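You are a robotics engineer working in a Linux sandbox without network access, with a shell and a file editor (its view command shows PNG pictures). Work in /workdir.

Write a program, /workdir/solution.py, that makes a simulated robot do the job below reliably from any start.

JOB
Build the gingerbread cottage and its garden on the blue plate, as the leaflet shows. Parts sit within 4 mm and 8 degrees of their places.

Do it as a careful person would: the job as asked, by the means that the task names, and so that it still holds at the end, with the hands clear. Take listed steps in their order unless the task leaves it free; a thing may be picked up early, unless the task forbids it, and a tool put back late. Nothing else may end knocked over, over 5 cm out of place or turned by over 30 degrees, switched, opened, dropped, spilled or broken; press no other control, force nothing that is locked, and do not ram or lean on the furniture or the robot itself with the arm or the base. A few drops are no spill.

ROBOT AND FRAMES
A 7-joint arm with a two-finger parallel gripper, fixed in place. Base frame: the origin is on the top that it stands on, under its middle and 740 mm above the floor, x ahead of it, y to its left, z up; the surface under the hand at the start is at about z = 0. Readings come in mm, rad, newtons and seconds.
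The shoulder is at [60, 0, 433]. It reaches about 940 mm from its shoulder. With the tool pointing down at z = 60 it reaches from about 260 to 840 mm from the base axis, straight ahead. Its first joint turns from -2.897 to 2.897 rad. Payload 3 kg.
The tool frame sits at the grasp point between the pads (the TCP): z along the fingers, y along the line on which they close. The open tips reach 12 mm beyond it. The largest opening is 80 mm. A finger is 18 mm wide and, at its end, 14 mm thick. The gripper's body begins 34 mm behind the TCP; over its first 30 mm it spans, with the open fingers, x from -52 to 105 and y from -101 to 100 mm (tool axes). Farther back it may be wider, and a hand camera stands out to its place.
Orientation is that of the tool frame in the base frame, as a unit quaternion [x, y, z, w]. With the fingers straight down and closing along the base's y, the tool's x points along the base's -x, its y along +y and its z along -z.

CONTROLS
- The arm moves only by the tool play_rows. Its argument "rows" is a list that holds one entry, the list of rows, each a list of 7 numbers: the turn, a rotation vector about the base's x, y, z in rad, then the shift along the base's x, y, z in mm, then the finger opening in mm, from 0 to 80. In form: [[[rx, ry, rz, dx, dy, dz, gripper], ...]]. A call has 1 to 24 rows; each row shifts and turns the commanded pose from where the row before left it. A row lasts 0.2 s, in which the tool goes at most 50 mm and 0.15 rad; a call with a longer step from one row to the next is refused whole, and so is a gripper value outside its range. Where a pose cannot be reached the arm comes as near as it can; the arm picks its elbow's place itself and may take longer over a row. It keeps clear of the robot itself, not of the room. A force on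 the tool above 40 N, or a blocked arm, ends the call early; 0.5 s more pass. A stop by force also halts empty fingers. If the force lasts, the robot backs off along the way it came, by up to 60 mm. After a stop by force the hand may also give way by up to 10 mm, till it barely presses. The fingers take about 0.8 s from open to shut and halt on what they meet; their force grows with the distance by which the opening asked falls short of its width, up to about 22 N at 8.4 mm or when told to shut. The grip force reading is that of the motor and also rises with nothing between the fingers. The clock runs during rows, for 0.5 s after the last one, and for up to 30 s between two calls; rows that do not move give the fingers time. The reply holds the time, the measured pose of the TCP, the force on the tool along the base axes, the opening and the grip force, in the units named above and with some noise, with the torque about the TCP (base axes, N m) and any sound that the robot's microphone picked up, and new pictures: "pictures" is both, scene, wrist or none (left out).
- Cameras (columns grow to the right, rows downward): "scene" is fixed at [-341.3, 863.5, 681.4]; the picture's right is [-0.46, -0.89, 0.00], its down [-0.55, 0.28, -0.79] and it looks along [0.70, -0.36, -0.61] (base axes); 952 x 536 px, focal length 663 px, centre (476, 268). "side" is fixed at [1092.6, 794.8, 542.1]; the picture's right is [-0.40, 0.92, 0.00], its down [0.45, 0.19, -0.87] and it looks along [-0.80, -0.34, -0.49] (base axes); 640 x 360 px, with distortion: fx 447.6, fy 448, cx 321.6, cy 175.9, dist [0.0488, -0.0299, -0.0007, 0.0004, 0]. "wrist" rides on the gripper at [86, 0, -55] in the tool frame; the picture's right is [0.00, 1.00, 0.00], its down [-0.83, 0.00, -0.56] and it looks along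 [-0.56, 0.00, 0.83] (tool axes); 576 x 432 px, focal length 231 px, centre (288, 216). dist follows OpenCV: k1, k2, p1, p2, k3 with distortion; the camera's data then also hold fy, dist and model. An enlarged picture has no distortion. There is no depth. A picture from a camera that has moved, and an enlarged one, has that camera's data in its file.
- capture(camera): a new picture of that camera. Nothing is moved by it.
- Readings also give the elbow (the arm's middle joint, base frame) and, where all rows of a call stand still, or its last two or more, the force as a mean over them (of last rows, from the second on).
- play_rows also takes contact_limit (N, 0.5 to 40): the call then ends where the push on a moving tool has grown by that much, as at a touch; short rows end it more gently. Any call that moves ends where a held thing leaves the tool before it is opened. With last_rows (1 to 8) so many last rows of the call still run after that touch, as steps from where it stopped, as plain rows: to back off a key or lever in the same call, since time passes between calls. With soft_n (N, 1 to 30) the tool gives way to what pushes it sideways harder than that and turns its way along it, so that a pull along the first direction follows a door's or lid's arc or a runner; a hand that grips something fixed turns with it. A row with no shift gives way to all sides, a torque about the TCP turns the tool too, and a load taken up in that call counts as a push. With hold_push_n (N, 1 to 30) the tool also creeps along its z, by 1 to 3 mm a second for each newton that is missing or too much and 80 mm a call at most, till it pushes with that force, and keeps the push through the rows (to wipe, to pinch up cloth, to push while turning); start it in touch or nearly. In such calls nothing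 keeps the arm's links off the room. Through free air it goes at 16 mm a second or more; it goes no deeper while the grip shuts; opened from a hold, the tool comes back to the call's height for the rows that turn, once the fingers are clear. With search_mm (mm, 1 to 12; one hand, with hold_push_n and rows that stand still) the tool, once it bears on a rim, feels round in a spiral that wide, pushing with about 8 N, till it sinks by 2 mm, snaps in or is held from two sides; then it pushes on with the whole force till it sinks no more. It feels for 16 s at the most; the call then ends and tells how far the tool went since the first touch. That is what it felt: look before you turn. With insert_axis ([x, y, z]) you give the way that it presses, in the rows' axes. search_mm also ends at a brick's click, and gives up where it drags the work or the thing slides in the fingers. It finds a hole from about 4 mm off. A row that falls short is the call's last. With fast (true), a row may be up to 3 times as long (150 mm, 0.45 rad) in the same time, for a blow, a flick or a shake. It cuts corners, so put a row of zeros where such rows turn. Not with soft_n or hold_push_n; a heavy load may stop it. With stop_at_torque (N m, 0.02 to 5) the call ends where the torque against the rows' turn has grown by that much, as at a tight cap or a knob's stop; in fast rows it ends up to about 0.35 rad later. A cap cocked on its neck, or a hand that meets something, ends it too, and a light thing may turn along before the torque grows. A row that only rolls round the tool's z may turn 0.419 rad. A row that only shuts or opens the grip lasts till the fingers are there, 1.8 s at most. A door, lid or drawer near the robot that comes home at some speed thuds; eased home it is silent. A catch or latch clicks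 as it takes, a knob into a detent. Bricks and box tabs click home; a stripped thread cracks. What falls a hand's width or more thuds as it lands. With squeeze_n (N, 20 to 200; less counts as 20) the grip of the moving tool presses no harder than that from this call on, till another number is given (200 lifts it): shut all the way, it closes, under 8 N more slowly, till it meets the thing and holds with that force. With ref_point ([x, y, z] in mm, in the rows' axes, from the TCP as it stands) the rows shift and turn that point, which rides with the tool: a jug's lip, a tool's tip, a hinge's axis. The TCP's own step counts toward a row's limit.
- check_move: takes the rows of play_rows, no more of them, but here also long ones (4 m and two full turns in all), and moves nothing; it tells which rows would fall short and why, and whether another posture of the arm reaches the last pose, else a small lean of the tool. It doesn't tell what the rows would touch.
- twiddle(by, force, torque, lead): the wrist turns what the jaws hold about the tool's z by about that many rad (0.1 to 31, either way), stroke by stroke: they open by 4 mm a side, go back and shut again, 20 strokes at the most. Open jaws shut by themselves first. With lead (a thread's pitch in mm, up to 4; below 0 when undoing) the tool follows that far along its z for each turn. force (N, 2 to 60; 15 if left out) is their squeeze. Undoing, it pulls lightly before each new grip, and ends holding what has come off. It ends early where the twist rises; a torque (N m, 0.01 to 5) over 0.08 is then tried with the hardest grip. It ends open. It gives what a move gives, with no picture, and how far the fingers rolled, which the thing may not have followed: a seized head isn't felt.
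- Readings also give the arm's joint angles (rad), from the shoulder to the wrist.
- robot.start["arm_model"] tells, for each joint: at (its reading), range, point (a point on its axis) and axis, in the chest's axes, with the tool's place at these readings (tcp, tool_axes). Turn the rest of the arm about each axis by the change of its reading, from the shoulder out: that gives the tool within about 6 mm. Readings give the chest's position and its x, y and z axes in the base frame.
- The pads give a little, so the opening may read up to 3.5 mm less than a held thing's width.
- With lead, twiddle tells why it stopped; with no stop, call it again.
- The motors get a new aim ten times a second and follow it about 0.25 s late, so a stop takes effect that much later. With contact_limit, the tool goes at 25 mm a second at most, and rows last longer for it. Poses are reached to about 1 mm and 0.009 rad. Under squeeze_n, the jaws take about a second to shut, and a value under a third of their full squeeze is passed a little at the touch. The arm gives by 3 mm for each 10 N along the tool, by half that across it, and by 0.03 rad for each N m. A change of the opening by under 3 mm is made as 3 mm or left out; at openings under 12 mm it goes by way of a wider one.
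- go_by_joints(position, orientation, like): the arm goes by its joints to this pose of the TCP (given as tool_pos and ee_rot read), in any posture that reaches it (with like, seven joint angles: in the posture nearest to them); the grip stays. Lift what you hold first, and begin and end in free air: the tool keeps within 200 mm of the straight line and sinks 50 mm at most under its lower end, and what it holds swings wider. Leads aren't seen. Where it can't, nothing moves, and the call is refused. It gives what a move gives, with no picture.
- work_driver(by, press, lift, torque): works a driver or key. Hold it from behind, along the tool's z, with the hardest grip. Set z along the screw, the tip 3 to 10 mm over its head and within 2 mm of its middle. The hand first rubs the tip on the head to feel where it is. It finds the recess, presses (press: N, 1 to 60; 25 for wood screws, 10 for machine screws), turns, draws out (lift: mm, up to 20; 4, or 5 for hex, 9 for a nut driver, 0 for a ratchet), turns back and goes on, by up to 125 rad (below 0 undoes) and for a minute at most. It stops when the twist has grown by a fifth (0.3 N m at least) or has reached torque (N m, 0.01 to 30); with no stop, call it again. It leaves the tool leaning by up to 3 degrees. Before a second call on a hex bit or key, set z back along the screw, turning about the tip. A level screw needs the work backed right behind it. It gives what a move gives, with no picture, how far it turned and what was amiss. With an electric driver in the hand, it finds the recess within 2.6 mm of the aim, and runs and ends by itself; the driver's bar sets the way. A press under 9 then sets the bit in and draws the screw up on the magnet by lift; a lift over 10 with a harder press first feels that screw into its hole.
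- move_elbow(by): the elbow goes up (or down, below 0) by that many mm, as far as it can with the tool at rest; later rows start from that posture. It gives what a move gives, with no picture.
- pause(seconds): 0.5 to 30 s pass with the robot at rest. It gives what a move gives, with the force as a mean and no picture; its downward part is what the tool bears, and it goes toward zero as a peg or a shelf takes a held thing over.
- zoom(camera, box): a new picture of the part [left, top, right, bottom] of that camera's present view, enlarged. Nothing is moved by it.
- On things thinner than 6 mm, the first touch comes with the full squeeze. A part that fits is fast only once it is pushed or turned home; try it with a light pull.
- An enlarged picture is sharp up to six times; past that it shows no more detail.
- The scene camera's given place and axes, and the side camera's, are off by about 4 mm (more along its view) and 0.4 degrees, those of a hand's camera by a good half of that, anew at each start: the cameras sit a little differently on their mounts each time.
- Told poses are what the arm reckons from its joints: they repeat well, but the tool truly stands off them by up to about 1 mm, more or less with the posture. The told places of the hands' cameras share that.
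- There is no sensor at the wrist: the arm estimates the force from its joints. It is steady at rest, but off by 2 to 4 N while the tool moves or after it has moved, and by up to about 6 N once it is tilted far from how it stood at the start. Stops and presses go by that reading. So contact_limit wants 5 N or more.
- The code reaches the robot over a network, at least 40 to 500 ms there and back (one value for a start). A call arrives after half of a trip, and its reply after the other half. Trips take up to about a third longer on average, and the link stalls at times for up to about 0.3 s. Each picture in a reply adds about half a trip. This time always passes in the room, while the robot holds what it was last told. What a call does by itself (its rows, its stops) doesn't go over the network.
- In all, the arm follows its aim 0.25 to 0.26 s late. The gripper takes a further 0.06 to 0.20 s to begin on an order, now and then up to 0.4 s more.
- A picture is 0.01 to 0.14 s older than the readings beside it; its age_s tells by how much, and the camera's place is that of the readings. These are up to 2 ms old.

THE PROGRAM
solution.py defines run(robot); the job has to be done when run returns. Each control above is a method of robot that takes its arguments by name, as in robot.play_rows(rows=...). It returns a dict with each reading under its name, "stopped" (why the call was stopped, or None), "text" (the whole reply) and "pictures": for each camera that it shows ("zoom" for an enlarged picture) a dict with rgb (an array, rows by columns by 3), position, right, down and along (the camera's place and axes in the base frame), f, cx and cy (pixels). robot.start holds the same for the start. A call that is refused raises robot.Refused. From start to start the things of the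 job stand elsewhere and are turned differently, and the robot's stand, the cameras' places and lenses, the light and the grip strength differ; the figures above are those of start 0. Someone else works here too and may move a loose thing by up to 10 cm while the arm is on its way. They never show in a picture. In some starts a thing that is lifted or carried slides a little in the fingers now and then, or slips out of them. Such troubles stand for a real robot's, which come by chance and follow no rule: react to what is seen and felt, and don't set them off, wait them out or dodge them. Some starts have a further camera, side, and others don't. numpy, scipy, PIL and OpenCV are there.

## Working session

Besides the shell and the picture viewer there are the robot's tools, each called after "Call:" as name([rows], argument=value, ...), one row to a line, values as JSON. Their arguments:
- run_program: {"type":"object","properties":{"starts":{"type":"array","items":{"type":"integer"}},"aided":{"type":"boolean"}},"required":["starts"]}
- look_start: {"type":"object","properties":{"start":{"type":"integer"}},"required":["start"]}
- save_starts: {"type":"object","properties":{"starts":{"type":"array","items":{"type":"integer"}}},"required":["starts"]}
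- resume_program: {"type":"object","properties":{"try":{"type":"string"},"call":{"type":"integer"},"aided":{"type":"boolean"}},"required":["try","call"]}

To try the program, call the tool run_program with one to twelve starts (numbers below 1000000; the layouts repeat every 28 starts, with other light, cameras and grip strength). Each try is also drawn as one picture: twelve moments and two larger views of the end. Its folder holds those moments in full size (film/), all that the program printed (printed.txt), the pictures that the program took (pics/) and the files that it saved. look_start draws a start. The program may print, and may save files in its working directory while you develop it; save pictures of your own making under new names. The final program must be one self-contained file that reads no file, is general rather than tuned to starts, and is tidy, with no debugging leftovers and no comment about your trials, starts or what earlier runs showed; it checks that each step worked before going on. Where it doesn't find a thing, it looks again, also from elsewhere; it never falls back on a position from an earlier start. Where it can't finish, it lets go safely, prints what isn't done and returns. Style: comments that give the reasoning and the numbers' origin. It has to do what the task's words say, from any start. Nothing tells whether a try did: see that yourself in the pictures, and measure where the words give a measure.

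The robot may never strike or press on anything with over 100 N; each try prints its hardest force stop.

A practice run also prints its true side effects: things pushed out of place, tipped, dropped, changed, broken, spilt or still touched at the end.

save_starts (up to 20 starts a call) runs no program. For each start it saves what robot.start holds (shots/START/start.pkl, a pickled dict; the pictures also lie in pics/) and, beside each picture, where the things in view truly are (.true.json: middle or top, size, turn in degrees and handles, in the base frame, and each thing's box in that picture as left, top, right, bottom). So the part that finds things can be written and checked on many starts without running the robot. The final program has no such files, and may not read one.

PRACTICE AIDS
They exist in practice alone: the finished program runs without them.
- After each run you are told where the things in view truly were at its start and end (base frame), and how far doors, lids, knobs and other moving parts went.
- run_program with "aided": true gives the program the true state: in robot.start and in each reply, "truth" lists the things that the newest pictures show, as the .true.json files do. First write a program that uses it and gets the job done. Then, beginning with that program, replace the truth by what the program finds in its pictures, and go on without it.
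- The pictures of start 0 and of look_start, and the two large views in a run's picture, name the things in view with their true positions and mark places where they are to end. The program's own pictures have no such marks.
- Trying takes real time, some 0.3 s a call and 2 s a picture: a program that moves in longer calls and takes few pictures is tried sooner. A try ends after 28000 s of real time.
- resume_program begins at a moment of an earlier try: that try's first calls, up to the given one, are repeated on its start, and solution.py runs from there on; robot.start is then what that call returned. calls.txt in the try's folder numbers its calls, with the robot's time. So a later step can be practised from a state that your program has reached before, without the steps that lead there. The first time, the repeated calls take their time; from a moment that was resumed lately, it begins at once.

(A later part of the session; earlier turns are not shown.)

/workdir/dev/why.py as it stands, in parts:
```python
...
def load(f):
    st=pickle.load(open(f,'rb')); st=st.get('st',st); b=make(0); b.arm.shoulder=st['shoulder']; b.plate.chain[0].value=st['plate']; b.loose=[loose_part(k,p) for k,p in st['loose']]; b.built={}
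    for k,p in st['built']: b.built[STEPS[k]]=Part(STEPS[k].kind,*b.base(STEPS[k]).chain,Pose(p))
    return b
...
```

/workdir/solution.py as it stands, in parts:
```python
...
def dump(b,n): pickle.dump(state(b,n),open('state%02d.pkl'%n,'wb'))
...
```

```bash
cd /workdir && for d in runs/04[0-9]* runs/050_start7 runs/03[0-5]*; do echo $d; grep -h pinch $d/log.txt 2>/dev/null | cut -c1-230 | head -8; done | head -150
```

```text
runs/040_start5
548  676  pinch 36 79.6 76.3/1.5 80.1 76.8/2.0
679  848  pinch 58 80.1 76.3/0.4 80.1 76.3/1.2
769  979  pinch 34 80.1 76.3/0.9 80.1 76.3/1.7
945 1202  pinch 102 65.3/0.8 72.4 67.3 65.1/1.7
1061 1335  pinch 84 66.0 71.9 68.0 65.6/1.1
1183 1484  pinch 81 66.0/1.0 71.9 68.0 65.8/1.3
1233 1548  pinch 16 7.9/1.9 9.9 9.7 9.2 8.4 8.8 9.5 7.9/2.3
1309 1645  pinch 44 9.9 9.5 7.9/2.0 9.9 9.7 9.2 8.6 7.9/1.7 9.9 9.7 9.0 8.4 8.6 9.0 8.4 8.6 7.9/1.4 9.9 9.7 9.2 8.4 7.9/2.0
runs/041_start25
 77  109  pinch 14 8.5 8.8 9.9 9.9 9.9 9.2 7.8/4.1
120  184  pinch 16 9.5 9.2 8.2 8.2 8.5 9.2 8.5 7.8/4.1
runs/042_start25
runs/043_start25
runs/044_start25
171  258  pinch 3 79.9 75.1/0.7 73.1/3.4
runs/045_start25
234  352  pinch 66 11.9 8.2 7.8 11.9/1.2 8.5 8.8 8.2 8.2 7.8 7.8 7.5/1.0 7.5/0.5 9.2 8.2 8.5 8.8 7.5/0.8 9.2 8.5 8.8 9.5 8.8 7.8 9.2 8.5 9.2 8.5 9.2 8.2 8.2 8.5 8.8 6.8/28.1
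runs/046_start25
runs/047_start25
runs/048_start25
171  258  pinch 3 79.9 75.1/0.6 73.1/3.6
210  334  pinch 3 79.9 75.1 73.1/3.6
277  443  pinch 40 8.2 8.8 9.2 8.5 9.2 8.5 8.8 9.9 9.5 9.2 8.5 8.8 9.9 9.9 9.5 8.8 9.9 9.9 9.5 7.8/4.1
runs/049_start25
runs/050_start7
 75  115  pinch 12 8.1 8.5 7.8/1.9 9.6 9.2 7.8/2.8
110  168  pinch 8 9.6 9.2 8.5 7.8/2.8
runs/030_start1
runs/030_start3
runs/030_start5
runs/030_start6
runs/031_start1
runs/031_start25
266  386  pinch 3 18.4 14.3 11.9/2.3
296  425  pinch 3 22.8 19.0 17.3/5.1
326  463  pinch 3 23.5 19.4 17.3/3.5
373  529  pinch 3 23.5 19.4 17.3/3.9
402  564  pinch 3 25.5 21.4 19.4/3.4
432  607  pinch 3 36.4 32.3 29.9/1.7
510  720  pinch 20 15.3 8.5 14.3 8.2/4.6
551  779  pinch 14 15.3 8.5 14.6 8.2/3.5
runs/031_start3
1153  677  pinch 3 25.5 21.4 19.6/3.4
1193  729  pinch 12 29.9 36.1 32.0 29.9/3.0
1242  797  pinch 18 15.2 8.5 15.4 8.1/3.3
1281  853  pinch 12 15.4 8.5 15.4 8.1/2.8
1313  902  pinch 8 15.2 8.5 14.5 8.1/2.9
1459 1098  pinch 3 25.3 21.4 19.3/3.3
1498 1149  pinch 12 35.4/0.5 41.4 37.5 35.0/1.6
runs/031_start6
300  361  pinch 3 18.4 14.2 11.9/2.4
595  914  pinch 3 25.9 22.0 19.6/2.2
629  957  pinch 6 30.1/0.8 37.1 32.0 29.9/3.5
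675 1007  pinch 14 15.1 8.5 14.4 7.9/4.4
713 1052  pinch 10 14.2 8.5 14.4 7.9/4.1
runs/032_start1
 83  130  pinch 20 8.0/2.2 8.0/0.6 8.0 8.0 8.0 8.0 8.0 8.0 8.4 8.0/3.7
126  184  pinch 16 8.0/1.0 8.0 8.0 8.0 8.0 8.4 8.4 8.0/2.5
169  240  pinch 16 8.0 8.0 8.0 8.0 8.0 8.4 8.4 8.0/3.4
226  306  pinch 18 8.0/0.8 8.0/0.5 8.0 8.0 8.0 8.0 8.4 8.4 8.0/3.3
293  395  pinch 16 8.0/1.3 8.0 8.0 7.6/2.0 8.0/0.6 8.0 8.0/0.6 7.6/2.9
340  487  pinch 22 8.0/1.0 8.0/1.0 8.0 8.0/0.9 8.0 8.0/0.4 8.0 8.0 8.0/0.8 8.0/1.2 7.6/3.0
385  544  pinch 18 8.0/1.4 8.0/0.7 8.0 8.0 8.0 8.0 8.0 8.4 8.0/3.7
415  578  pinch 3 17.9 13.7 11.8/3.1
runs/032_start25
 67  125  pinch 4 8.5 7.8/3.3
108  183  pinch 14 7.8/0.8 8.2/0.5 7.8 7.8 7.5 7.1/1.6 7.1/2.5
139  226  pinch 4 8.5 7.8/3.0
196  300  pinch 18 7.8/0.7 8.2/1.0 8.2 8.2 8.2 8.2 8.2 8.2 7.8/4.1
288  454  pinch 42 7.8/1.1 8.2/0.6 11.2 7.8/1.0 7.8/1.5 7.8/1.3 7.8/1.0 7.8/0.7 7.8/0.8 7.8/1.4 7.8/0.6 7.8/0.4 13.3 7.5/2.2 7.5/1.2 7.5/1.8 7.5/0.9 7.5/1.8 7.5/1.4 7.5/1.5 7.5/1.6
326  513  pinch 10 7.8/2.4 8.2/0.7 8.2/0.4 8.2 7.5/28.8
356  554  pinch 3 17.7 13.9 11.6/3.5
386  592  pinch 3 22.8 19.7 17.3/3.1
runs/032_start3
 85  152  pinch 22 7.8/1.8 8.1/0.7 8.1/0.6 8.1 8.1 8.1 8.1 8.1 8.3 8.5 7.8/3.3
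118  196  pinch 6 7.8/0.6 8.1/0.7 7.8/3.4
153  263  pinch 10 7.8/1.2 7.8/0.4 8.1 8.1 7.8/2.9
203  329  pinch 6 7.8/1.5 8.1/0.6 7.6/2.7
284  441  pinch 42 7.8/1.2 8.1/0.6 8.1 7.8 7.6/0.7 7.6/1.3 7.6/1.1 7.6/1.5 7.6/1.3 7.6/1.3 7.6/1.3 7.6/1.6 7.6/1.5 7.6/1.2 7.6/1.4 7.6/0.9 7.6/1.6 7.6/1.1 7.6/1.8 7.6/1.1 7.6/1.2
352  529  pinch 18 7.8/2.4 8.1/1.1 8.1 8.1 8.1 8.1 8.1 8.3 7.8/3.9
396  591  pinch 16 7.8/0.6 8.1/0.5 8.1 8.1 8.1 8.1 8.3 7.8/3.9
426  630  pinch 3 17.7 13.8 11.7/3.0
runs/032_start6
 81  130  pinch 18 7.9/2.0 7.9/0.8 7.9/0.5 7.9 7.9 8.1 8.1 8.3 7.7/4.5
124  185  pinch 16 7.9/1.0 7.9 7.9 7.9 8.1 8.1 8.3 7.7/4.2
171  247  pinch 20 7.9/1.0 7.9 7.9 7.9 7.9 7.9 8.1 8.1 8.3 7.7/3.8
253  352  pinch 42 7.9/0.5 7.9 7.9/0.5 7.9 7.9 7.9 7.9 7.9 7.9 7.9 7.7 7.6/0.4 7.4/1.6 7.4/0.9 7.4/1.8 7.4/1.8 7.4/1.7 7.4/1.5 7.4/1.6 7.4/2.4 7.4/1.8
308  411  pinch 2 7.7/3.3
353  469  pinch 18 7.9/2.0 7.9/0.8 7.9 7.9 7.9 7.9 8.1 8.3 7.7/4.3
383  504  pinch 3 17.6 13.7 11.9/3.8
413  537  pinch 3 22.9 18.9 17.5/4.0
runs/033_start3
runs/034_start3
runs/035_start1
runs/035_start25
runs/035_start6
```

```bash
cd /workdir && cat > dev/exp_free.py <<'EOF'
import numpy as np,pickle
def run(robot):
    rnd=np.random.default_rng(1); D=[]
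    def G(o,tag):
        r=robot.play_rows(rows=[[[0.]*6+[float(o)]]*2],squeeze_n=200); D.append((tag,o,r['width'],r['grasp_force'],r['clock'])); return r['width']
    G(22,'i')
    for i in range(90):
        G(14,'a'); G(round(rnd.uniform(7.2,9.2),2),'b')
    for i in range(20):
        r=robot.play_rows(rows=[[[0,0,0,0,0,0.2,40.],[0,0,0,0,0,-0.2,14.],[0.]*6+[14.],[0.]*6+[14.]]]); D.append(('m',14,r['width'],r['grasp_force'],r['clock']))
    for i in range(20):
        r=robot.play_rows(rows=[[[0,0,0,0,0,0.2,22.],[0,0,0,0,0,-0.2,14.],[0.]*6+[14.],[0.]*6+[14.]]]); D.append(('n',14,r['width'],r['grasp_force'],r['clock']))
    for i in range(20):
        G(14,'c'); G(round(rnd.uniform(10.2,11.8),2),'d'); G(round(rnd.uniform(7.2,9.2),2),'e')
    pickle.dump(D,open('D.pkl','wb'))
EOF
cp dev/exp_free.py solution.py
```

```text
(no output)
```

Call:
run_program(starts=[11,1,25,3])

```text
start 11: the program ran to its end; ended at 401 s after 281 calls; force stops 0; side effects: none; picture: runs/051_start11/film.png
truly, at the start (base frame, mm): cottage plate middle [332.0, 445.0, 28.0], turned 179.0 degrees; gingerbread gable middle [566.0, 397.0, 67.0], turned 179.0 degrees; gingerbread gable middle [566.0, 347.0, 67.0], turned 179.0 degrees; gingerbread wall middle [567.0, 497.0, 46.0], turned 179.0 degrees; gingerbread wall middle [567.0, 447.0, 46.0], turned 179.0 degrees; gingerbread roof panel middle [96.0, 403.0, 42.0], turned 179.0 degrees; gingerbread roof panel middle [96.0, 353.0, 42.0], turned 179.0 degrees; wafer ridge middle [334.0, 605.0, 23.0], turned -91.0 degrees; orange gumdrop middle [163.0, 582.0, 17.0], turned 179.0 degrees; orange gumdrop middle [108.0, 583.0, 17.0], turned 179.0 degrees; orange gumdrop middle [53.0, 583.0, 17.0],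 turned 179.0 degrees; biscuit door middle [98.0, 503.0, 39.0], turned 179.0 degrees; biscuit tree middle [131.0, 452.0, 53.0], turned 179.0 degrees; biscuit tree middle [63.0, 453.0, 53.0], turned 179.0 degrees; fudge chimney middle [-29.0, 364.0, 71.0], turned 179.0 degrees; peppermint post middle [673.0, 576.0, 28.0], turned 179.0 degrees
truly, at the end (base frame, mm): cottage plate middle [332.0, 445.0, 28.0], turned 179.0 degrees; gingerbread gable middle [566.0, 397.0, 67.0], turned 179.0 degrees; gingerbread gable middle [566.0, 347.0, 67.0], turned 179.0 degrees; gingerbread wall middle [567.0, 497.0, 46.0], turned 179.0 degrees; gingerbread wall middle [567.0, 447.0, 46.0], turned 179.0 degrees; gingerbread roof panel middle [96.0, 403.0, 42.0], turned 179.0 degrees; gingerbread roof panel middle [96.0, 353.0, 42.0], turned 179.0 degrees; wafer ridge middle [334.0, 605.0, 23.0], turned -91.0 degrees; orange gumdrop middle [163.0, 582.0, 17.0], turned 179.0 degrees; orange gumdrop middle [108.0, 583.0, 17.0], turned 179.0 degrees; orange gumdrop middle [53.0, 583.0, 17.0], turned 179.0 degrees; biscuit door middle [98.0, 503.0, 39.0], turned 179.0 degrees; biscuit tree middle [131.0, 452.0, 53.0], turned 179.0 degrees; biscuit tree middle [63.0, 453.0, 53.0], turned 179.0 degrees; fudge chimney middle [-29.0, 364.0, 71.0], turned 179.0 degrees; peppermint post middle [673.0, 576.0, 28.0], turned 179.0 degrees

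start 1: the program ran to its end; ended at 389 s after 281 calls; force stops 0; side effects: none; picture: runs/051_start1/film.png
truly, at the start (base frame, mm): cottage plate middle [277.0, 450.0, 28.0], turned -179.0 degrees; gingerbread gable middle [512.0, 409.0, 67.0], turned -179.0 degrees; gingerbread gable middle [513.0, 359.0, 67.0], turned -179.0 degrees; gingerbread wall middle [510.0, 509.0, 46.0], turned -179.0 degrees; gingerbread wall middle [511.0, 459.0, 46.0], turned -179.0 degrees; gingerbread roof panel middle [42.0, 400.0, 42.0], turned -179.0 degrees; gingerbread roof panel middle [43.0, 350.0, 42.0], turned -179.0 degrees; wafer ridge middle [273.0, 610.0, 23.0], turned -89.0 degrees; orange gumdrop middle [104.0, 581.0, 17.0], turned -179.0 degrees; orange gumdrop middle [49.0, 580.0, 17.0], turned -179.0 degrees; orange gumdrop middle [-6.0, 579.0, 17.0], turned -179.0 degrees; biscuit door middle [41.0, 500.0, 39.0], turned -179.0 degrees; biscuit tree middle [76.0, 451.0, 53.0], turned -179.0 degrees; biscuit tree middle [8.0, 449.0, 53.0], turned -179.0 degrees; fudge chimney middle [-82.0, 358.0, 71.0], turned -179.0 degrees; peppermint post middle [614.0, 591.0, 28.0], turned -179.0 degrees
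truly, at the end (base frame, mm): cottage plate middle [277.0, 450.0, 28.0], turned -179.0 degrees; gingerbread gable middle [512.0, 409.0, 67.0], turned -179.0 degrees; gingerbread gable middle [513.0, 359.0, 67.0], turned -179.0 degrees; gingerbread wall middle [510.0, 509.0, 46.0], turned -179.0 degrees; gingerbread wall middle [511.0, 459.0, 46.0], turned -179.0 degrees; gingerbread roof panel middle [42.0, 400.0, 42.0], turned -179.0 degrees; gingerbread roof panel middle [43.0, 350.0, 42.0], turned -179.0 degrees; wafer ridge middle [273.0, 610.0, 23.0], turned -89.0 degrees; orange gumdrop middle [104.0, 581.0, 17.0], turned -179.0 degrees; orange gumdrop middle [49.0, 580.0, 17.0], turned -179.0 degrees; orange gumdrop middle [-6.0, 579.0, 17.0], turned -179.0 degrees; biscuit door middle [41.0, 500.0, 39.0], turned -179.0 degrees; biscuit tree middle [76.0, 451.0, 53.0], turned -179.0 degrees; biscuit tree middle [8.0, 449.0, 53.0], turned -179.0 degrees; fudge chimney middle [-82.0, 358.0, 71.0], turned -179.0 degrees; peppermint post middle [614.0, 591.0, 28.0], turned -179.0 degrees

start 25: the program ran to its end; ended at 439 s after 281 calls; force stops 0; side effects: none; picture: runs/051_start25/film.png
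truly, at the start (base frame, mm): cottage plate middle [574.0, 78.0, 28.0], turned 135.0 degrees; gingerbread gable middle [707.0, -121.0, 67.0], turned 135.0 degrees; gingerbread gable middle [672.0, -156.0, 67.0], turned 135.0 degrees; gingerbread wall middle [778.0, -50.0, 46.0], turned 135.0 degrees; gingerbread wall middle [743.0, -85.0, 46.0], turned 135.0 degrees; gingerbread roof panel middle [376.0, 213.0, 42.0], turned 135.0 degrees; gingerbread roof panel middle [341.0, 178.0, 42.0], turned 135.0 degrees; wafer ridge middle [688.0, 191.0, 23.0], turned -135.0 degrees; orange gumdrop middle [550.0, 294.0, 17.0], turned 135.0 degrees; orange gumdrop middle [511.0, 333.0, 17.0], turned 135.0 degrees; orange gumdrop middle [473.0, 372.0, 17.0], turned 135.0 degrees; biscuit door middle [447.0, 283.0, 39.0], turned 135.0 degrees; biscuit tree middle [436.0, 224.0, 53.0], turned 135.0 degrees; biscuit tree middle [388.0, 272.0, 53.0], turned 135.0 degrees; fudge chimney middle [260.0, 274.0, 71.0], turned 135.0 degrees; peppermint post middle [909.0, -68.0, 28.0], turned 135.0 degrees
truly, at the end (base frame, mm): cottage plate middle [574.0, 78.0, 28.0], turned 135.0 degrees; gingerbread gable middle [707.0, -121.0, 67.0], turned 135.0 degrees; gingerbread gable middle [672.0, -156.0, 67.0], turned 135.0 degrees; gingerbread wall middle [778.0, -50.0, 46.0], turned 135.0 degrees; gingerbread wall middle [743.0, -85.0, 46.0], turned 135.0 degrees; gingerbread roof panel middle [376.0, 213.0, 42.0], turned 135.0 degrees; gingerbread roof panel middle [341.0, 178.0, 42.0], turned 135.0 degrees; wafer ridge middle [688.0, 191.0, 23.0], turned -135.0 degrees; orange gumdrop middle [550.0, 294.0, 17.0], turned 135.0 degrees; orange gumdrop middle [511.0, 333.0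, 17.0], turned 135.0 degrees; orange gumdrop middle [473.0, 372.0, 17.0], turned 135.0 degrees; biscuit door middle [447.0, 283.0, 39.0], turned 135.0 degrees; biscuit tree middle [436.0, 224.0, 53.0], turned 135.0 degrees; biscuit tree middle [388.0, 272.0, 53.0], turned 135.0 degrees; fudge chimney middle [260.0, 274.0, 71.0], turned 135.0 degrees; peppermint post middle [909.0, -68.0, 28.0], turned 135.0 degrees

start 3: the program ran to its end; ended at 429 s after 281 calls; force stops 0; side effects: none; picture: runs/051_start3/film.png
truly, at the start (base frame, mm): cottage plate middle [349.0, 449.0, 28.0], turned 180.0 degrees; gingerbread gable middle [583.0, 403.0, 67.0], turned 180.0 degrees; gingerbread gable middle [583.0, 353.0, 67.0], turned 180.0 degrees; gingerbread wall middle [584.0, 503.0, 46.0], turned 180.0 degrees; gingerbread wall middle [584.0, 453.0, 46.0], turned 180.0 degrees; gingerbread roof panel middle [113.0, 405.0, 42.0], turned 180.0 degrees; gingerbread roof panel middle [113.0, 355.0, 42.0], turned 180.0 degrees; wafer ridge middle [349.0, 609.0, 23.0], turned -90.0 degrees; orange gumdrop middle [179.0, 585.0, 17.0], turned 180.0 degrees; orange gumdrop middle [124.0, 585.0, 17.0], turned 180.0 degrees; orange gumdrop middle [69.0, 585.0, 17.0], turned 180.0 degrees; biscuit door middle [114.0, 505.0, 39.0], turned 180.0 degrees; biscuit tree middle [148.0, 455.0, 53.0], turned 180.0 degrees; biscuit tree middle [80.0, 455.0, 53.0], turned 180.0 degrees; fudge chimney middle [-12.0, 366.0, 71.0], turned 180.0 degrees; peppermint post middle [689.0, 582.0, 28.0], turned 180.0 degrees
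truly, at the end (base frame, mm): cottage plate middle [349.0, 449.0, 28.0], turned 180.0 degrees; gingerbread gable middle [583.0, 403.0, 67.0], turned 180.0 degrees; gingerbread gable middle [583.0, 353.0, 67.0], turned 180.0 degrees; gingerbread wall middle [584.0, 503.0, 46.0], turned 180.0 degrees; gingerbread wall middle [584.0, 453.0, 46.0], turned 180.0 degrees; gingerbread roof panel middle [113.0, 405.0, 42.0], turned 180.0 degrees; gingerbread roof panel middle [113.0, 355.0, 42.0], turned 180.0 degrees; wafer ridge middle [349.0, 609.0, 23.0], turned -90.0 degrees; orange gumdrop middle [179.0, 585.0, 17.0], turned 180.0 degrees; orange gumdrop middle [124.0, 585.0, 17.0], turned 180.0 degrees; orange gumdrop middle [69.0, 585.0, 17.0], turned 180.0 degrees; biscuit door middle [114.0, 505.0, 39.0], turned 180.0 degrees; biscuit tree middle [148.0, 455.0, 53.0], turned 180.0 degrees; biscuit tree middle [80.0, 455.0, 53.0], turned 180.0 degrees; fudge chimney middle [-12.0, 366.0, 71.0], turned 180.0 degrees; peppermint post middle [689.0, 582.0, 28.0], turned 180.0 degrees
```

```bash
cd /workdir && python3 -c "
import pickle
for s in (11,1,25,3):
    D=pickle.load(open('runs/051_start%d/D.pkl'%s,'rb'))
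    print('START',s,sorted({d[2] for d in D if d[2]<15}))
    print(' '.join('%.1f>%.1f=%.1f'%(D[i][2],D[i+1][1],D[i+1][2]) for i in range(1,181,2)))
    print('m',[d[2] for d in D if d[0]=='m']); print('n',[d[2] for d in D if d[0]=='n'])
    print(' '.join('%.1f>%.1f=%.1f>%.1f=%.1f'%(D[i][2],D[i+1][1],D[i+1][2],D[i+2][1],D[i+2][2]) for i in range(221,281,3)))
"
```

```text
START 11 [6.7, 7.0, 7.4, 7.8, 8.1, 8.5, 8.9, 9.2, 9.6, 10.0, 10.4, 10.7, 11.1, 11.5, 13.3, 13.7, 14.1, 14.4]
14.1>8.2=7.8 14.1>9.1=9.6 13.7>7.5=7.4 14.4>9.1=8.9 14.1>7.8=7.8 13.7>8.1=7.8 13.7>8.9=9.2 14.1>8.0=8.1 14.4>8.3=8.5 13.3>7.3=7.0 14.1>8.7=8.1 14.1>8.3=8.1 14.1>7.9=8.1 14.4>8.8=8.9 13.7>7.8=7.4 14.4>8.1=8.9 13.7>7.5=7.8 13.7>8.0=7.0 14.1>7.6=8.1 14.4>7.7=8.5 13.7>8.7=9.2 14.4>7.8=8.5 13.3>8.2=8.9 14.1>9.2=10.0 14.1>9.1=10.0 14.1>8.7=8.1 14.1>8.3=8.1 14.1>7.8=8.1 14.1>7.5=8.1 14.1>9.1=8.5 14.4>8.2=8.9 13.7>7.4=7.4 14.4>8.4=8.9 13.7>8.8=9.6 13.7>8.4=9.2 14.4>9.0=8.9 13.7>7.3=7.4 14.4>8.3=8.9 13.7>8.1=7.4 14.4>7.3=6.7 13.7>8.5=9.2 14.1>8.9=8.5 14.4>8.4=8.9 14.1>7.7=7.8 13.7>8.9=9.6 13.3>8.2=9.2 14.1>8.2=8.1 14.1>8.7=8.5 14.4>7.5=6.7 13.7>8.8=9.6 13.3>8.6=8.9 14.1>8.8=8.1 14.1>7.6=8.1 14.1>8.8=8.1 14.1>7.6=8.1 14.4>7.4=6.7 13.7>8.9=9.2 14.1>8.9=8.1 14.4>8.9=8.5 13.7>8.1=7.0 14.1>7.8=8.5 14.4>7.2=6.7 13.7>8.5=7.4 13.3>8.6=9.2 14.1>8.9=8.1 14.1>7.8=8.1 14.1>7.6=8.5 14.4>8.5=8.9 13.7>8.8=9.6 13.7>9.1=9.2 14.4>7.5=6.7 13.7>8.2=7.4 14.4>9.0=8.9 13.7>8.1=7.4 14.4>8.4=8.5 13.7>7.2=7.4 14.4>8.6=8.5 13.3>9.0=8.9 14.1>8.8=8.1 14.1>9.0=8.1 14.1>8.5=8.1 14.1>7.7=8.1 14.1>8.7=8.5 14.4>7.6=7.0 14.1>8.9=7.8 14.1>7.3=7.8 13.7>8.8=9.6 13.3>7.5=7.0 14.1>8.0=8.1 14.1>7.8=8.5
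m [14.4, 14.4, 14.4, 14.4, 14.4, 14.4, 14.4, 14.4, 14.4, 13.3, 13.3, 13.3, 13.3, 13.3, 13.7, 13.7, 13.7, 13.7, 13.7, 13.7]
n [13.7, 13.7, 13.7, 13.7, 13.7, 13.7, 13.7, 13.7, 13.7, 13.7, 13.7, 13.7, 13.7, 13.7, 13.7, 13.7, 13.7, 13.7, 13.7, 13.7]
13.7>11.3=11.1>7.6=8.5 14.4>10.8=10.4>7.2=7.0 14.1>10.6=10.7>8.0=8.1 14.1>10.4=10.0>8.5=10.0 14.1>10.8=11.1>8.7=7.8 13.7>11.2=10.7>8.1=7.8 14.1>11.6=10.7>8.5=7.8 13.7>11.5=10.7>7.9=7.8 13.7>11.1=11.5>7.6=8.1 14.1>11.8=11.1>7.7=7.4 13.3>10.6=10.4>7.3=7.0 14.1>10.6=10.4>8.7=10.4 14.1>11.3=11.1>7.5=7.8 13.7>10.8=10.7>8.0=7.8 13.7>11.3=11.5>8.1=7.4 14.4>11.1=11.5>8.9=8.5 13.7>11.4=11.5>7.9=7.0 14.1>10.9=11.1>7.9=8.5 13.7>10.4=10.7>7.6=7.4 14.4>10.7=10.4>7.8=8.1
START 1 [6.5, 6.8, 7.2, 7.6, 8.0, 8.4, 8.7, 9.1, 9.5, 9.9, 10.3, 10.6, 11.0, 11.4, 11.8, 13.7, 14.1, 14.4]
13.7>8.2=7.6 13.7>9.1=9.1 14.4>7.5=6.5 13.7>9.1=9.1 14.1>7.8=8.4 14.1>8.1=8.4 14.4>8.9=8.7 13.7>8.0=7.2 14.4>8.3=8.7 13.7>7.3=7.6 13.7>8.7=9.1 14.1>8.3=8.4 14.4>7.9=8.7 13.7>8.8=9.5 13.7>7.8=7.2 14.1>8.1=8.4 14.4>7.5=6.8 14.1>8.0=8.0 14.1>7.6=8.0 13.7>7.7=7.6 13.7>8.7=9.1 14.1>7.8=8.4 14.4>8.2=8.7 13.7>9.2=9.1 14.4>9.1=8.4 13.7>8.7=9.1 14.1>8.3=8.0 14.1>7.8=8.0 14.1>7.5=8.0 14.1>9.1=8.0 14.1>8.2=8.4 14.4>7.4=6.5 13.7>8.4=9.1 14.1>8.8=8.4 14.1>8.4=8.4 14.4>9.0=8.7 14.1>7.3=8.0 14.1>8.3=8.0 13.7>8.1=7.6 13.7>7.3=6.8 14.1>8.5=8.0 14.1>8.9=8.4 14.1>8.4=8.4 14.4>7.7=8.7 13.7>8.9=9.1 14.4>8.2=8.7 13.7>8.2=9.1 14.1>8.7=8.4 14.4>7.5=6.8 13.7>8.8=9.5 14.4>8.6=8.7 14.1>8.8=8.0 14.1>7.6=8.0 13.7>8.8=9.5 13.7>7.6=7.2 14.1>7.4=8.4 14.1>8.9=8.4 14.4>8.9=8.7 13.7>8.9=9.1 14.1>8.1=8.4 14.4>7.8=6.8 14.1>7.2=8.0 14.1>8.5=7.6 13.7>8.6=9.5 14.4>8.9=8.7 14.1>7.8=8.0 14.1>7.6=8.0 13.7>8.5=7.6 13.7>8.8=9.1 14.1>9.1=8.4 14.1>7.5=8.4 14.4>8.2=8.7 14.1>9.0=9.9 13.7>8.1=7.6 13.7>8.4=9.1 14.1>7.2=8.0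 14.1>8.6=8.4 14.1>9.0=8.4 14.4>8.8=8.7 14.1>9.0=9.9 13.7>8.5=7.6 13.7>7.7=7.2 14.1>8.7=8.4 14.4>7.6=6.8 14.1>8.9=9.9 13.7>7.3=7.6 14.4>8.8=8.7 14.1>7.5=8.0 13.7>8.0=7.6 13.7>7.8=7.2
m [14.4, 14.4, 14.4, 14.4, 14.4, 14.1, 14.1, 14.1, 14.1, 14.1, 14.1, 14.1, 14.1, 14.1, 14.1, 14.1, 14.1, 14.1, 14.1, 14.1]
n [14.1, 14.1, 14.1, 14.1, 14.1, 14.1, 14.1, 14.1, 14.1, 14.1, 14.1, 14.1, 14.1, 14.1, 14.1, 14.1, 14.1, 14.1, 14.1, 14.1]
14.1>11.3=11.0>7.6=8.4 13.7>10.8=10.6>7.2=6.8 14.1>10.6=11.0>8.0=8.4 14.1>10.4=10.3>8.5=8.4 14.4>10.8=10.3>8.7=9.1 14.1>11.2=11.0>8.1=8.4 14.4>11.6=11.4>8.5=8.4 13.7>11.5=10.6>7.9=8.7 13.7>11.1=10.6>7.6=7.6 13.7>11.8=10.6>7.7=6.8 14.1>10.6=11.0>7.3=6.8 14.1>10.6=11.0>8.7=8.0 13.7>11.3=11.8>7.5=7.2 14.1>10.8=11.0>8.0=7.6 13.7>11.3=11.8>8.1=7.6 14.4>11.1=11.4>8.9=9.1 14.1>11.4=11.0>7.9=8.4 14.1>10.9=11.0>7.9=8.0 13.7>10.4=10.6>7.6=8.0 13.7>10.7=10.6>7.8=7.2
START 25 [6.5, 6.8, 7.1, 7.5, 7.8, 8.2, 8.5, 8.8, 9.2, 9.5, 9.9, 10.2, 10.5, 10.9, 11.2, 11.6, 13.6, 13.9, 14.3, 14.6]
13.6>8.2=9.2 14.3>9.1=8.5 14.3>7.5=6.8 13.9>9.1=9.5 13.6>7.8=7.1 14.3>8.1=8.5 14.3>8.9=8.8 13.9>8.0=7.5 13.6>8.3=9.2 13.9>7.3=8.2 14.3>8.7=8.2 14.3>8.3=8.8 13.6>7.9=7.5 14.3>8.8=8.8 13.6>7.8=7.5 14.3>8.1=8.8 13.9>7.5=7.8 13.9>8.0=7.5 13.6>7.6=7.1 13.9>7.7=8.2 13.9>8.7=8.2 14.3>7.8=8.5 13.6>8.2=8.8 13.9>9.2=9.9 13.9>9.1=9.9 13.9>8.7=8.2 13.9>8.3=8.2 13.9>7.8=8.2 14.3>7.5=8.2 14.3>9.1=8.8 13.6>8.2=7.5 14.3>7.4=6.8 13.6>8.4=7.5 14.6>8.8=8.8 13.9>8.4=8.2 13.9>9.0=9.9 13.9>7.3=7.8 13.9>8.3=7.8 13.6>8.1=7.5 14.3>7.3=6.8 13.9>8.5=7.5 13.6>8.9=9.2 13.9>8.4=8.2 14.3>7.7=8.5 14.3>8.9=8.8 13.9>8.2=7.5 13.6>8.2=8.8 13.9>8.7=8.2 13.9>7.5=8.2 13.9>8.8=8.2 14.3>8.6=8.5 13.6>8.8=9.2 14.3>7.6=8.5 14.3>8.8=8.8 13.6>7.6=7.5 14.3>7.4=6.8 13.9>8.9=9.5 13.6>8.9=9.2 14.3>8.9=8.5 14.3>8.1=8.8 13.9>7.8=7.8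 13.6>7.2=7.5 14.6>8.5=8.8 13.9>8.6=7.8 13.9>8.9=9.9 13.6>7.8=7.1 14.3>7.6=6.8 13.6>8.5=9.5 14.3>8.8=8.8 13.9>9.1=9.5 13.6>7.5=7.1 13.9>8.2=8.2 13.9>9.0=8.2 13.9>8.1=8.2 14.3>8.4=8.2 14.3>7.2=6.5 13.6>8.6=9.2 14.3>9.0=8.5 13.6>8.8=9.2 13.9>9.0=8.2 14.3>8.5=8.2 14.3>7.7=8.5 13.6>8.7=9.2 14.3>7.6=8.5 13.6>8.9=8.8 13.9>7.3=8.2 13.9>8.8=8.2 13.9>7.5=8.2 14.3>8.0=8.5 14.3>7.8=8.8
m [13.9, 13.9, 13.9, 13.9, 13.9, 13.9, 13.9, 13.9, 13.9, 13.9, 13.9, 13.9, 13.9, 13.9, 13.9, 13.9, 13.9, 13.9, 13.9, 13.9]
n [13.9, 13.9, 13.9, 13.9, 13.9, 13.9, 13.9, 13.9, 13.9, 13.9, 13.9, 13.9, 13.9, 13.9, 13.9, 13.9, 13.9, 13.9, 13.9, 13.9]
13.9>11.3=10.9>7.6=7.5 13.6>10.8=10.5>7.2=7.1 14.3>10.6=10.2>8.0=8.8 13.9>10.4=10.9>8.5=7.5 13.6>10.8=10.5>8.7=9.2 14.3>11.2=11.2>8.1=8.5 14.3>11.6=11.6>8.5=8.8 13.6>11.5=10.5>7.9=7.5 14.6>11.1=11.6>7.6=7.1 13.9>11.8=10.9>7.7=7.8 13.9>10.6=10.9>7.3=8.2 14.3>10.6=10.2>8.7=10.2 14.3>11.3=11.2>7.5=8.2 13.9>10.8=11.2>8.0=8.5 14.3>11.3=11.6>8.1=8.8 13.6>11.1=10.5>8.9=9.5 14.3>11.4=11.6>7.9=7.1 13.9>10.9=11.2>7.9=8.2 14.3>10.4=10.2>7.6=8.5 14.3>10.7=10.5>7.8=8.8
START 3 [6.4, 6.7, 6.9, 7.1, 7.4, 7.6, 7.8, 8.1, 8.3, 8.5, 8.7, 9.0, 9.2, 9.4, 9.7, 9.9, 10.3, 10.6, 10.8, 11.0, 11.3, 11.5, 13.6, 13.8, 14.0, 14.3, 14.5]
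13.8>8.2=7.4 14.5>9.1=8.7 13.8>7.5=7.4 14.5>9.1=9.0 13.8>7.8=7.8 13.8>8.1=7.6 13.6>8.9=9.2 14.0>8.0=8.3 14.3>8.3=8.5 13.6>7.3=7.1 14.3>8.7=8.3 14.3>8.3=8.5 13.6>7.9=7.1 14.3>8.8=8.5 14.5>7.8=6.9 13.8>8.1=7.6 13.8>7.5=7.4 14.5>8.0=9.0 13.8>7.6=7.6 13.8>7.7=7.6 14.5>8.7=9.0 13.8>7.8=7.8 13.8>8.2=7.8 13.8>9.2=9.4 13.6>9.1=9.2 14.0>8.7=8.1 14.0>8.3=8.3 14.3>7.8=8.5 13.6>7.5=7.1 14.0>9.1=8.3 14.3>8.2=8.5 14.5>7.4=6.9 14.0>8.4=7.8 13.8>8.8=7.8 13.8>8.4=7.8 13.8>9.0=9.7 13.6>7.3=7.1 14.3>8.3=8.3 14.3>8.1=8.5 13.6>7.3=7.4 14.3>8.5=8.5 13.6>8.9=9.2 14.3>8.4=8.5 14.5>7.7=8.7 13.8>8.9=9.4 14.5>8.2=9.0 14.0>8.2=8.1 14.0>8.7=8.1 14.0>7.5=7.8 13.8>8.8=9.9 13.8>8.6=7.8 13.8>8.8=9.4 13.6>7.6=6.9 14.0>8.8=8.1 14.0>7.6=8.1 14.0>7.4=8.3 14.3>8.9=8.3 14.3>8.9=8.7 13.8>8.9=9.4 14.5>8.1=8.7 13.8>7.8=7.6 13.6>7.2=7.1 14.0>8.5=8.3 14.3>8.6=8.5 14.5>8.9=9.0 14.0>7.8=7.8 13.8>7.6=7.8 13.8>8.5=7.8 13.8>8.8=9.7 13.6>9.1=9.2 14.0>7.5=8.3 14.3>8.2=8.5 14.5>9.0=9.0 13.8>8.1=7.8 13.8>8.4=7.6 13.8>7.2=7.6 14.5>8.6=9.0 14.0>9.0=9.9 13.8>8.8=7.8 13.8>9.0=9.9 13.8>8.5=7.6 13.6>7.7=7.1 14.3>8.7=8.3 14.3>7.6=6.7 13.6>8.9=9.2 14.3>7.3=6.4 13.6>8.8=9.2 14.0>7.5=8.1 14.0>8.0=8.3 14.3>7.8=8.5
m [13.6, 14.5, 14.5, 14.5, 14.0, 14.0, 13.6, 13.6, 13.6, 13.6, 13.6, 13.6, 13.6, 14.5, 14.5, 14.5, 14.5, 14.5, 13.6, 13.6]
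n [13.6, 13.6, 13.6, 13.6, 13.6, 13.6, 13.6, 13.6, 13.6, 13.6, 13.6, 13.6, 13.6, 13.6, 13.6, 13.6, 13.6, 13.6, 13.6, 13.6]
13.6>11.3=11.0>7.6=8.1 14.0>10.8=11.0>7.2=7.8 13.8>10.6=10.8>8.0=7.6 13.8>10.4=10.8>8.5=9.2 14.3>10.8=11.3>8.7=8.5 13.6>11.2=11.5>8.1=8.7 13.8>11.6=10.8>8.5=7.6 13.6>11.5=10.6>7.9=7.1 14.3>11.1=11.3>7.6=8.5 14.5>11.8=11.5>7.7=8.7 13.8>10.6=10.8>7.3=7.4 14.3>10.6=10.3>8.7=8.7 13.8>11.3=11.5>7.5=7.4 14.3>10.8=11.3>8.0=8.5 14.5>11.3=11.5>8.1=9.0 13.8>11.1=10.8>8.9=9.7 13.8>11.4=11.5>7.9=7.4 14.3>10.9=11.3>7.9=8.5 14.5>10.4=10.3>7.6=6.7 13.8>10.7=10.8>7.8=6.9
```

```bash
cd /workdir && cat > dev/tpinch.py <<'EOF'
import numpy as np
r=np.random.default_rng(0)
def sim(lo,hi,least,W,per,n9,alt):
    q=r.choice([0.2,0.23,0.3,0.34,0.37,0.38,0.4]); w=W+r.uniform(-0.2,0.05); k=r.uniform(2.2,3.6); sg=r.uniform(0.03,0.1); bias=r.uniform(-0.06,0.06); dr=r.uniform(-0.01,0.01)
    pos=22+r.normal(0,0.03)
    for a in range(48):
        pos=pos+round(W+6-pos)+r.normal(dr,0.003)
        rd=round((pos+r.normal(0,sg))/q)*q
        ask=W-0.3 if lo<(W-2*rd)%2<hi else 9 if a%per<n9 else alt
        x=pos+round((ask+10)/2-pos-bias); land=2*x-10 if x<10 else x
        if land<w:
            f=k*(w-land); pos=w-f*0.01
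            if f>max(1,least*(1-a/48)): return a+1,f
        else: pos=land
    return 48,0
for W,least in((8,2.5),(8.2,1.5)):
  for per,n9,alt in((1,1,9),(8,7,8.6),(12,8,8.6),(12,8,8.7),(10,7,8.7),(10,6,8.7),(16,8,8.7)):
    R=np.array([sim(0.85,1.7,least,W,per,n9,alt) for _ in range(3000)])
    print(W,per,n9,alt,'n',np.percentile(R[:,0],[50,90,99]),'f',np.percentile(R[:,1],[0,1,10,50,100]).round(1))
EOF
python3 dev/tpinch.py
```

```text
8 1 1 9 n [ 8. 21. 48.] f [0.  0.  2.2 3.  5.1]
8 8 7 8.6 n [ 8. 21. 48.] f [0.  0.  2.3 2.9 5.1]
8 12 8 8.6 n [ 9. 21. 48.] f [0.  0.  2.2 3.  5.1]
8 12 8 8.7 n [ 8.5 20.  48. ] f [0.  0.  2.3 3.  4.9]
8 10 7 8.7 n [ 9. 20. 48.] f [0.  0.  2.2 2.9 5. ]
8 10 6 8.7 n [ 9. 21. 48.] f [0.  0.  2.3 2.9 5.1]
8 16 8 8.7 n [ 8. 21. 48.] f [0.  0.  2.3 3.  5. ]
8.2 1 1 9 n [ 6. 16. 48.] f [0.  0.  1.9 2.8 4.9]
8.2 8 7 8.6 n [ 6.   15.   37.01] f [0.  1.2 1.8 2.8 5. ]
8.2 12 8 8.6 n [ 6. 14. 32.] f [0.  1.3 1.8 2.8 5. ]
8.2 12 8 8.7 n [ 6. 15. 33.] f [0.  1.3 1.8 2.8 5. ]
8.2 10 7 8.7 n [ 6.   14.   30.01] f [0.  1.3 1.8 2.8 5. ]
8.2 10 6 8.7 n [ 6. 14. 36.] f [0.  1.3 1.8 2.8 4.9]
8.2 16 8 8.7 n [ 6.   15.   32.01] f [0.  1.3 1.8 2.8 5. ]
```

```bash
cd /workdir && cat > /tmp/tp.py <<'EOF'
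import numpy as np
r=np.random.default_rng(0)
def sim(lo,hi,least,W,per,n9,alt,show=False):
    q=r.choice([0.2,0.23,0.3,0.34,0.37,0.38,0.4]); w=W+r.uniform(-0.2,0.05); k=r.uniform(2.2,3.6); sg=r.uniform(0.03,0.1); bias=r.uniform(-0.06,0.06); dr=r.uniform(-0.01,0.01)
    pos=22+r.normal(0,0.03); H=[]
    for a in range(48):
        pos=pos+round(W+6-pos)+r.normal(dr,0.003)
        rd=round((pos+r.normal(0,sg))/q)*q
        ask=W-0.3 if lo<(W-2*rd)%2<hi else 9 if a%per<n9 else alt
        x=pos+round((ask+10)/2-pos-bias); land=2*x-10 if x<10 else x
        H.append('%.2f'%land)
        if land<w:
            f=k*(w-land); pos=w-f*0.01
            if f>max(1,least*(1-a/48)): return a+1,f
        else: pos=land
    print('q',q,'w %.2f k %.1f b %.2f dr %.3f'%(w,k,bias,dr),*H[:26])
    return 48,0
for _ in range(700): sim(0.85,1.7,2.5,8,12,8,8.6)
EOF
python3 /tmp/tp.py
```

```text
q 0.34 w 7.93 k 3.2 b 0.04 dr 0.001 7.94 9.90 9.79 9.57 9.15 8.28 8.56 9.13 8.25 8.49 9.00 7.98 7.97 7.94 9.89 9.76 9.53 9.06 8.13 8.26 8.51 9.02 8.05 8.11 8.22 8.45
q 0.34 w 7.98 k 2.8 b 0.04 dr 0.004 7.98 7.97 7.96 7.98 7.98 7.98 7.98 7.98 7.98 7.98 7.98 7.97 7.97 7.99 7.98 7.97 7.96 7.96 7.97 7.97 7.98 7.98 7.97 7.97 7.98 7.98
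q 0.38 w 8.00 k 2.3 b 0.04 dr -0.007 7.98 7.99 8.00 8.00 7.99 8.00 7.99 7.99 7.99 8.00 8.01 8.00 7.99 7.99 8.00 7.99 7.99 7.99 8.00 7.99 8.00 7.99 8.00 8.00 7.99 7.99
q 0.34 w 7.96 k 3.2 b -0.05 dr 0.001 9.89 9.77 9.56 9.13 8.26 8.53 9.06 8.12 8.23 8.46 8.93 7.86 9.92 9.84 9.69 9.38 8.76 9.51 9.02 10.02 8.05 8.12 8.24 8.49 8.98 9.96
q 0.2 w 7.98 k 2.4 b 0.04 dr -0.010 8.00 7.98 7.95 7.94 7.95 7.95 7.95 7.94 7.95 7.95 7.93 7.94 7.94 7.94 7.94 7.93 7.93 7.95 7.95 7.94 7.96 7.95 7.95 7.95 7.95 7.95
q 0.4 w 8.00 k 2.8 b 0.03 dr -0.009 8.01 8.00 7.98 8.00 7.98 7.97 8.00 7.99 7.98 7.98 7.99 7.99 7.99 7.99 7.99 7.99 7.99 7.98 7.98 7.99 7.98 7.98 7.99 7.99 7.99 7.98
q 0.4 w 7.96 k 2.9 b 0.06 dr 0.008 7.98 7.97 7.95 7.94 7.94 7.93 7.94 7.93 7.94 7.94 7.93 7.94 7.94 7.94 7.94 7.95 7.93 7.94 7.95 7.94 7.95 7.95 7.93 7.93 7.93 7.94
q 0.34 w 7.96 k 3.5 b 0.05 dr 0.006 7.92 7.93 7.93 7.93 7.93 7.93 7.93 7.94 7.93 7.94 7.93 7.93 7.93 7.93 7.93 7.93 7.93 7.93 7.94 7.94 7.93 7.94 7.94 7.93 7.93 7.95
q 0.34 w 8.00 k 2.9 b 0.04 dr -0.009 9.91 9.80 9.58 9.14 8.27 8.53 9.03 8.05 8.08 8.14 8.26 8.50 8.97 7.93 7.99 7.99 7.98 7.99 7.98 7.98 7.99 7.98 7.99 7.98 7.99 7.99
q 0.2 w 8.00 k 2.8 b 0.06 dr -0.002 7.97 7.97 7.98 7.98 7.98 7.98 7.98 7.99 7.97 7.99 8.00 7.99 7.98 7.98 7.98 7.98 7.99 7.99 7.98 7.99 7.98 7.99 8.00 7.99 7.98 7.98
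q 0.38 w 7.98 k 3.4 b 0.03 dr -0.002 8.01 8.00 8.00 7.99 7.96 7.95 7.95 7.95 7.94 7.94 7.95 7.95 7.94 7.95 7.94 7.94 7.95 7.95 7.95 7.95 7.95 7.95 7.95 7.95 7.95 7.94
q 0.34 w 7.97 k 2.8 b -0.04 dr -0.001 10.03 10.03 10.03 10.03 10.03 10.03 10.03 10.03 8.05 8.10 8.19 8.39 8.77 9.53 9.06 8.12 8.25 8.50 9.00 9.99 7.98 7.96 7.94 7.94 9.94 9.87
q 0.34 w 7.98 k 2.9 b 0.02 dr 0.006 8.06 8.14 8.29 8.60 9.20 8.43 8.86 9.73 9.47 8.97 7.95 7.97 7.98 7.97 7.97 7.97 7.98 7.98 7.98 7.98 7.97 7.98 7.98 7.97 7.98 7.98
q 0.34 w 7.96 k 3.1 b 0.05 dr -0.002 8.00 8.00 7.99 7.97 7.94 7.92 7.92 7.91 7.92 7.92 7.91 7.92 7.91 7.92 7.92 7.92 7.91 7.91 7.92 7.93 7.92 7.91 7.92 7.92 7.91 7.92
```

```bash
cd /workdir && cat > dev/tpinch.py <<'EOF'
import numpy as np
r=np.random.default_rng(0)
def sim(lo,dl,least,W,per,n9,hi,alt,show=False):
    q=r.choice([0.2,0.23,0.3,0.34,0.37,0.38,0.4]); w=W+r.uniform(-0.2,0.05); k=r.uniform(2.2,3.6); sg=r.uniform(0.03,0.1); bias=r.uniform(-0.06,0.06); dr=r.uniform(-0.01,0.01)
    pos=22+r.normal(0,0.03); H=[]
    for a in range(48):
        pos=pos+round(W+6-pos)+r.normal(dr,0.003)
        rd=round((pos+r.normal(0,sg))/q)*q
        ask=W-0.3 if lo-dl*a<(W-2*rd)%2<1.7 else hi if a%per<n9 else alt
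        x=pos+round((ask+10)/2-pos-bias); land=2*x-10 if x<10 else x
        H.append('%.2f'%land)
        if land<w:
            f=k*(w-land); pos=w-f*0.01
            if f>max(1,least*(1-a/48)): return a+1,f
        else: pos=land
    if show: print('q',q,'w %.2f k %.1f b %.2f dr %.3f'%(w,k,bias,dr),*H[:36])
    return 48,0
if __name__=='__main__':
 for W,least in((8,2.5),(8.2,1.5)):
  for lo,dl,per,n9,hi,alt in((.85,0,12,8,9.2,8.6),(.85,.005,12,8,9.2,8.6),(.85,.01,12,8,9.2,8.6),(.9,.01,12,8,9.2,8.6),(.85,.005,12,8,9.15,8.7),(.85,.005,12,6,9.2,8.7),(.85,.005,14,7,9.2,8.7),(.85,.005,16,8,9.2,8.7),(.85,.005,16,8,8.7,9.2),(.85,.005,12,4,8.7,9.2)):
    R=np.array([sim(lo,dl,least,W,per,n9,hi,alt) for _ in range(3000)])
    print(W,lo,dl,per,n9,hi,alt,'n',R[:,0].mean().round(1),np.percentile(R[:,0],[50,90,99]),'fail',(R[:,1]==0).mean().round(4),'f',np.percentile(R[:,1],[1,10,50,100]).round(1))
EOF
python3 dev/tpinch.py
```

```text
8 0.85 0 12 8 9.2 8.6 n 13.4 [12. 24. 48.] fail 0.0093 f [1.2 2.2 2.9 5. ]
8 0.85 0.005 12 8 9.2 8.6 n 12.8 [12. 21. 37.] fail 0.002 f [1.2 2.  2.8 4.8]
8 0.85 0.01 12 8 9.2 8.6 n 12.5 [12. 21. 32.] fail 0.0027 f [1.2 1.9 2.7 4.9]
8 0.9 0.01 12 8 9.2 8.6 n 12.3 [12. 21. 32.] fail 0.001 f [1.2 2.  2.8 5.1]
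8 0.85 0.005 12 8 9.15 8.7 n 12.0 [11. 20. 33.] fail 0.0003 f [1.3 2.  2.8 5. ]
8 0.85 0.005 12 6 9.2 8.7 n 12.1 [11.   20.   32.01] fail 0.0007 f [1.3 2.  2.8 4.9]
8 0.85 0.005 14 7 9.2 8.7 n 12.2 [11. 20. 33.] fail 0.0003 f [1.3 2.  2.8 4.8]
8 0.85 0.005 16 8 9.2 8.7 n 12.4 [12.   21.   35.01] fail 0.0003 f [1.4 2.  2.8 4.8]
8 0.85 0.005 16 8 8.7 9.2 n 11.4 [11. 20. 31.] fail 0.001 f [1.3 2.  2.8 5. ]
8 0.85 0.005 12 4 8.7 9.2 n 11.1 [ 9. 20. 34.] fail 0.002 f [1.3 2.1 2.8 4.9]
8.2 0.85 0 12 8 9.2 8.6 n 10.9 [10. 18. 38.] fail 0.0043 f [1.2 1.6 2.7 5. ]
8.2 0.85 0.005 12 8 9.2 8.6 n 10.0 [ 9. 15. 33.] fail 0.0043 f [1.2 1.5 2.5 4.9]
8.2 0.85 0.01 12 8 9.2 8.6 n 10.0 [10. 15. 28.] fail 0.001 f [1.2 1.5 2.4 4.8]
8.2 0.9 0.01 12 8 9.2 8.6 n 10.1 [ 9.   15.   32.01] fail 0.0033 f [1.1 1.5 2.6 4.9]
8.2 0.85 0.005 12 8 9.15 8.7 n 9.5 [ 9. 15. 28.] fail 0.002 f [1.2 1.6 2.5 4.8]
8.2 0.85 0.005 12 6 9.2 8.7 n 9.6 [ 9. 15. 27.] fail 0.0027 f [1.2 1.6 2.6 5. ]
8.2 0.85 0.005 14 7 9.2 8.7 n 9.5 [ 9. 14. 26.] fail 0.001 f [1.2 1.6 2.5 5. ]
8.2 0.85 0.005 16 8 9.2 8.7 n 10.0 [10. 16. 25.] fail 0.0003 f [1.2 1.5 2.5 4.9]
8.2 0.85 0.005 16 8 8.7 9.2 n 7.2 [ 6. 12. 26.] fail 0.0007 f [1.3 1.6 2.7 4.9]
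8.2 0.85 0.005 12 4 8.7 9.2 n 7.2 [ 5. 14. 30.] fail 0.0017 f [1.2 1.7 2.7 5. ]
```

```bash
cd /workdir && cat > /tmp/tp.py <<'EOF'
import re
s=open('/workdir/dev/tpinch.py').read().split("if __name__")[0].replace("hi if a%per<n9 else alt","hi[a//per%len(hi)]")
exec(s)
for W,least in((8,2.5),(8.2,1.5)):
  for per,hi in((7,(9,8.7,9.2)),(8,(9,8.7,9.2)),(8,(9,9.2,8.7)),(7,(8.7,9.2)),(6,(8.7,9.2)),(7,(8.8,9.15)),(7,(9.1,8.8))):
    R=np.array([sim(.85,.005,least,W,per,0,hi,0) for _ in range(3000)])
    print(W,per,hi,'n',R[:,0].mean().round(1),np.percentile(R[:,0],[50,90,99]),'fail',(R[:,1]==0).mean().round(4),'f',np.percentile(R[:,1],[1,10,50,100]).round(1))
EOF
python3 /tmp/tp.py; cat dev/ed.py
```

```text
8 7 (9, 8.7, 9.2) n 10.3 [ 8. 19. 29.] fail 0.0 f [1.5 2.1 2.9 4.9]
8 8 (9, 8.7, 9.2) n 10.6 [ 9. 20. 29.] fail 0.0003 f [1.4 2.1 2.9 5. ]
8 8 (9, 9.2, 8.7) n 10.4 [ 8. 20. 31.] fail 0.0003 f [1.3 2.1 2.9 4.9]
8 7 (8.7, 9.2) n 11.2 [10. 20. 32.] fail 0.0013 f [1.4 2.1 2.9 5.2]
8 6 (8.7, 9.2) n 10.9 [10.   19.   34.01] fail 0.003 f [1.4 2.1 2.9 5.1]
8 7 (8.8, 9.15) n 10.9 [ 9.   19.   31.01] fail 0.0007 f [1.4 2.1 2.9 5.1]
8 7 (9.1, 8.8) n 11.0 [10. 19. 30.] fail 0.0003 f [1.4 2.1 2.9 4.9]
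8.2 7 (9, 8.7, 9.2) n 7.6 [ 6. 13. 27.] fail 0.0013 f [1.2 1.6 2.6 5.1]
8.2 8 (9, 8.7, 9.2) n 7.5 [ 6.   13.   27.01] fail 0.0007 f [1.3 1.7 2.7 4.9]
8.2 8 (9, 9.2, 8.7) n 7.9 [ 6.   15.   28.01] fail 0.0 f [1.2 1.6 2.6 5. ]
8.2 7 (8.7, 9.2) n 7.2 [ 5. 13. 25.] fail 0.002 f [1.2 1.7 2.7 4.9]
8.2 6 (8.7, 9.2) n 7.1 [ 5. 12. 27.] fail 0.001 f [1.3 1.7 2.7 5. ]
8.2 7 (8.8, 9.15) n 7.1 [ 6. 12. 25.] fail 0.001 f [1.3 1.7 2.7 4.9]
8.2 7 (9.1, 8.8) n 8.7 [ 8. 14. 25.] fail 0.001 f [1.2 1.6 2.6 4.9]
def sub(f,a,b):
    s=open(f).read(); assert s.count(a)==1,(f,a,s.count(a)); open(f,'w').write(s.replace(a,b))
def between(f,a,b,new):
    s=open(f).read(); i=s.index(a); j=s.index(b,i) if b else len(s); open(f,'w').write(s[:i]+new+s[j:])
P1,P2,P3,P4,P5,P6=['/workdir/src/'+n for n in('p1_shapes.py','p2_fit.py','p3_arm.py','p4_find.py','p5_plan.py','p6_build.py')]
```

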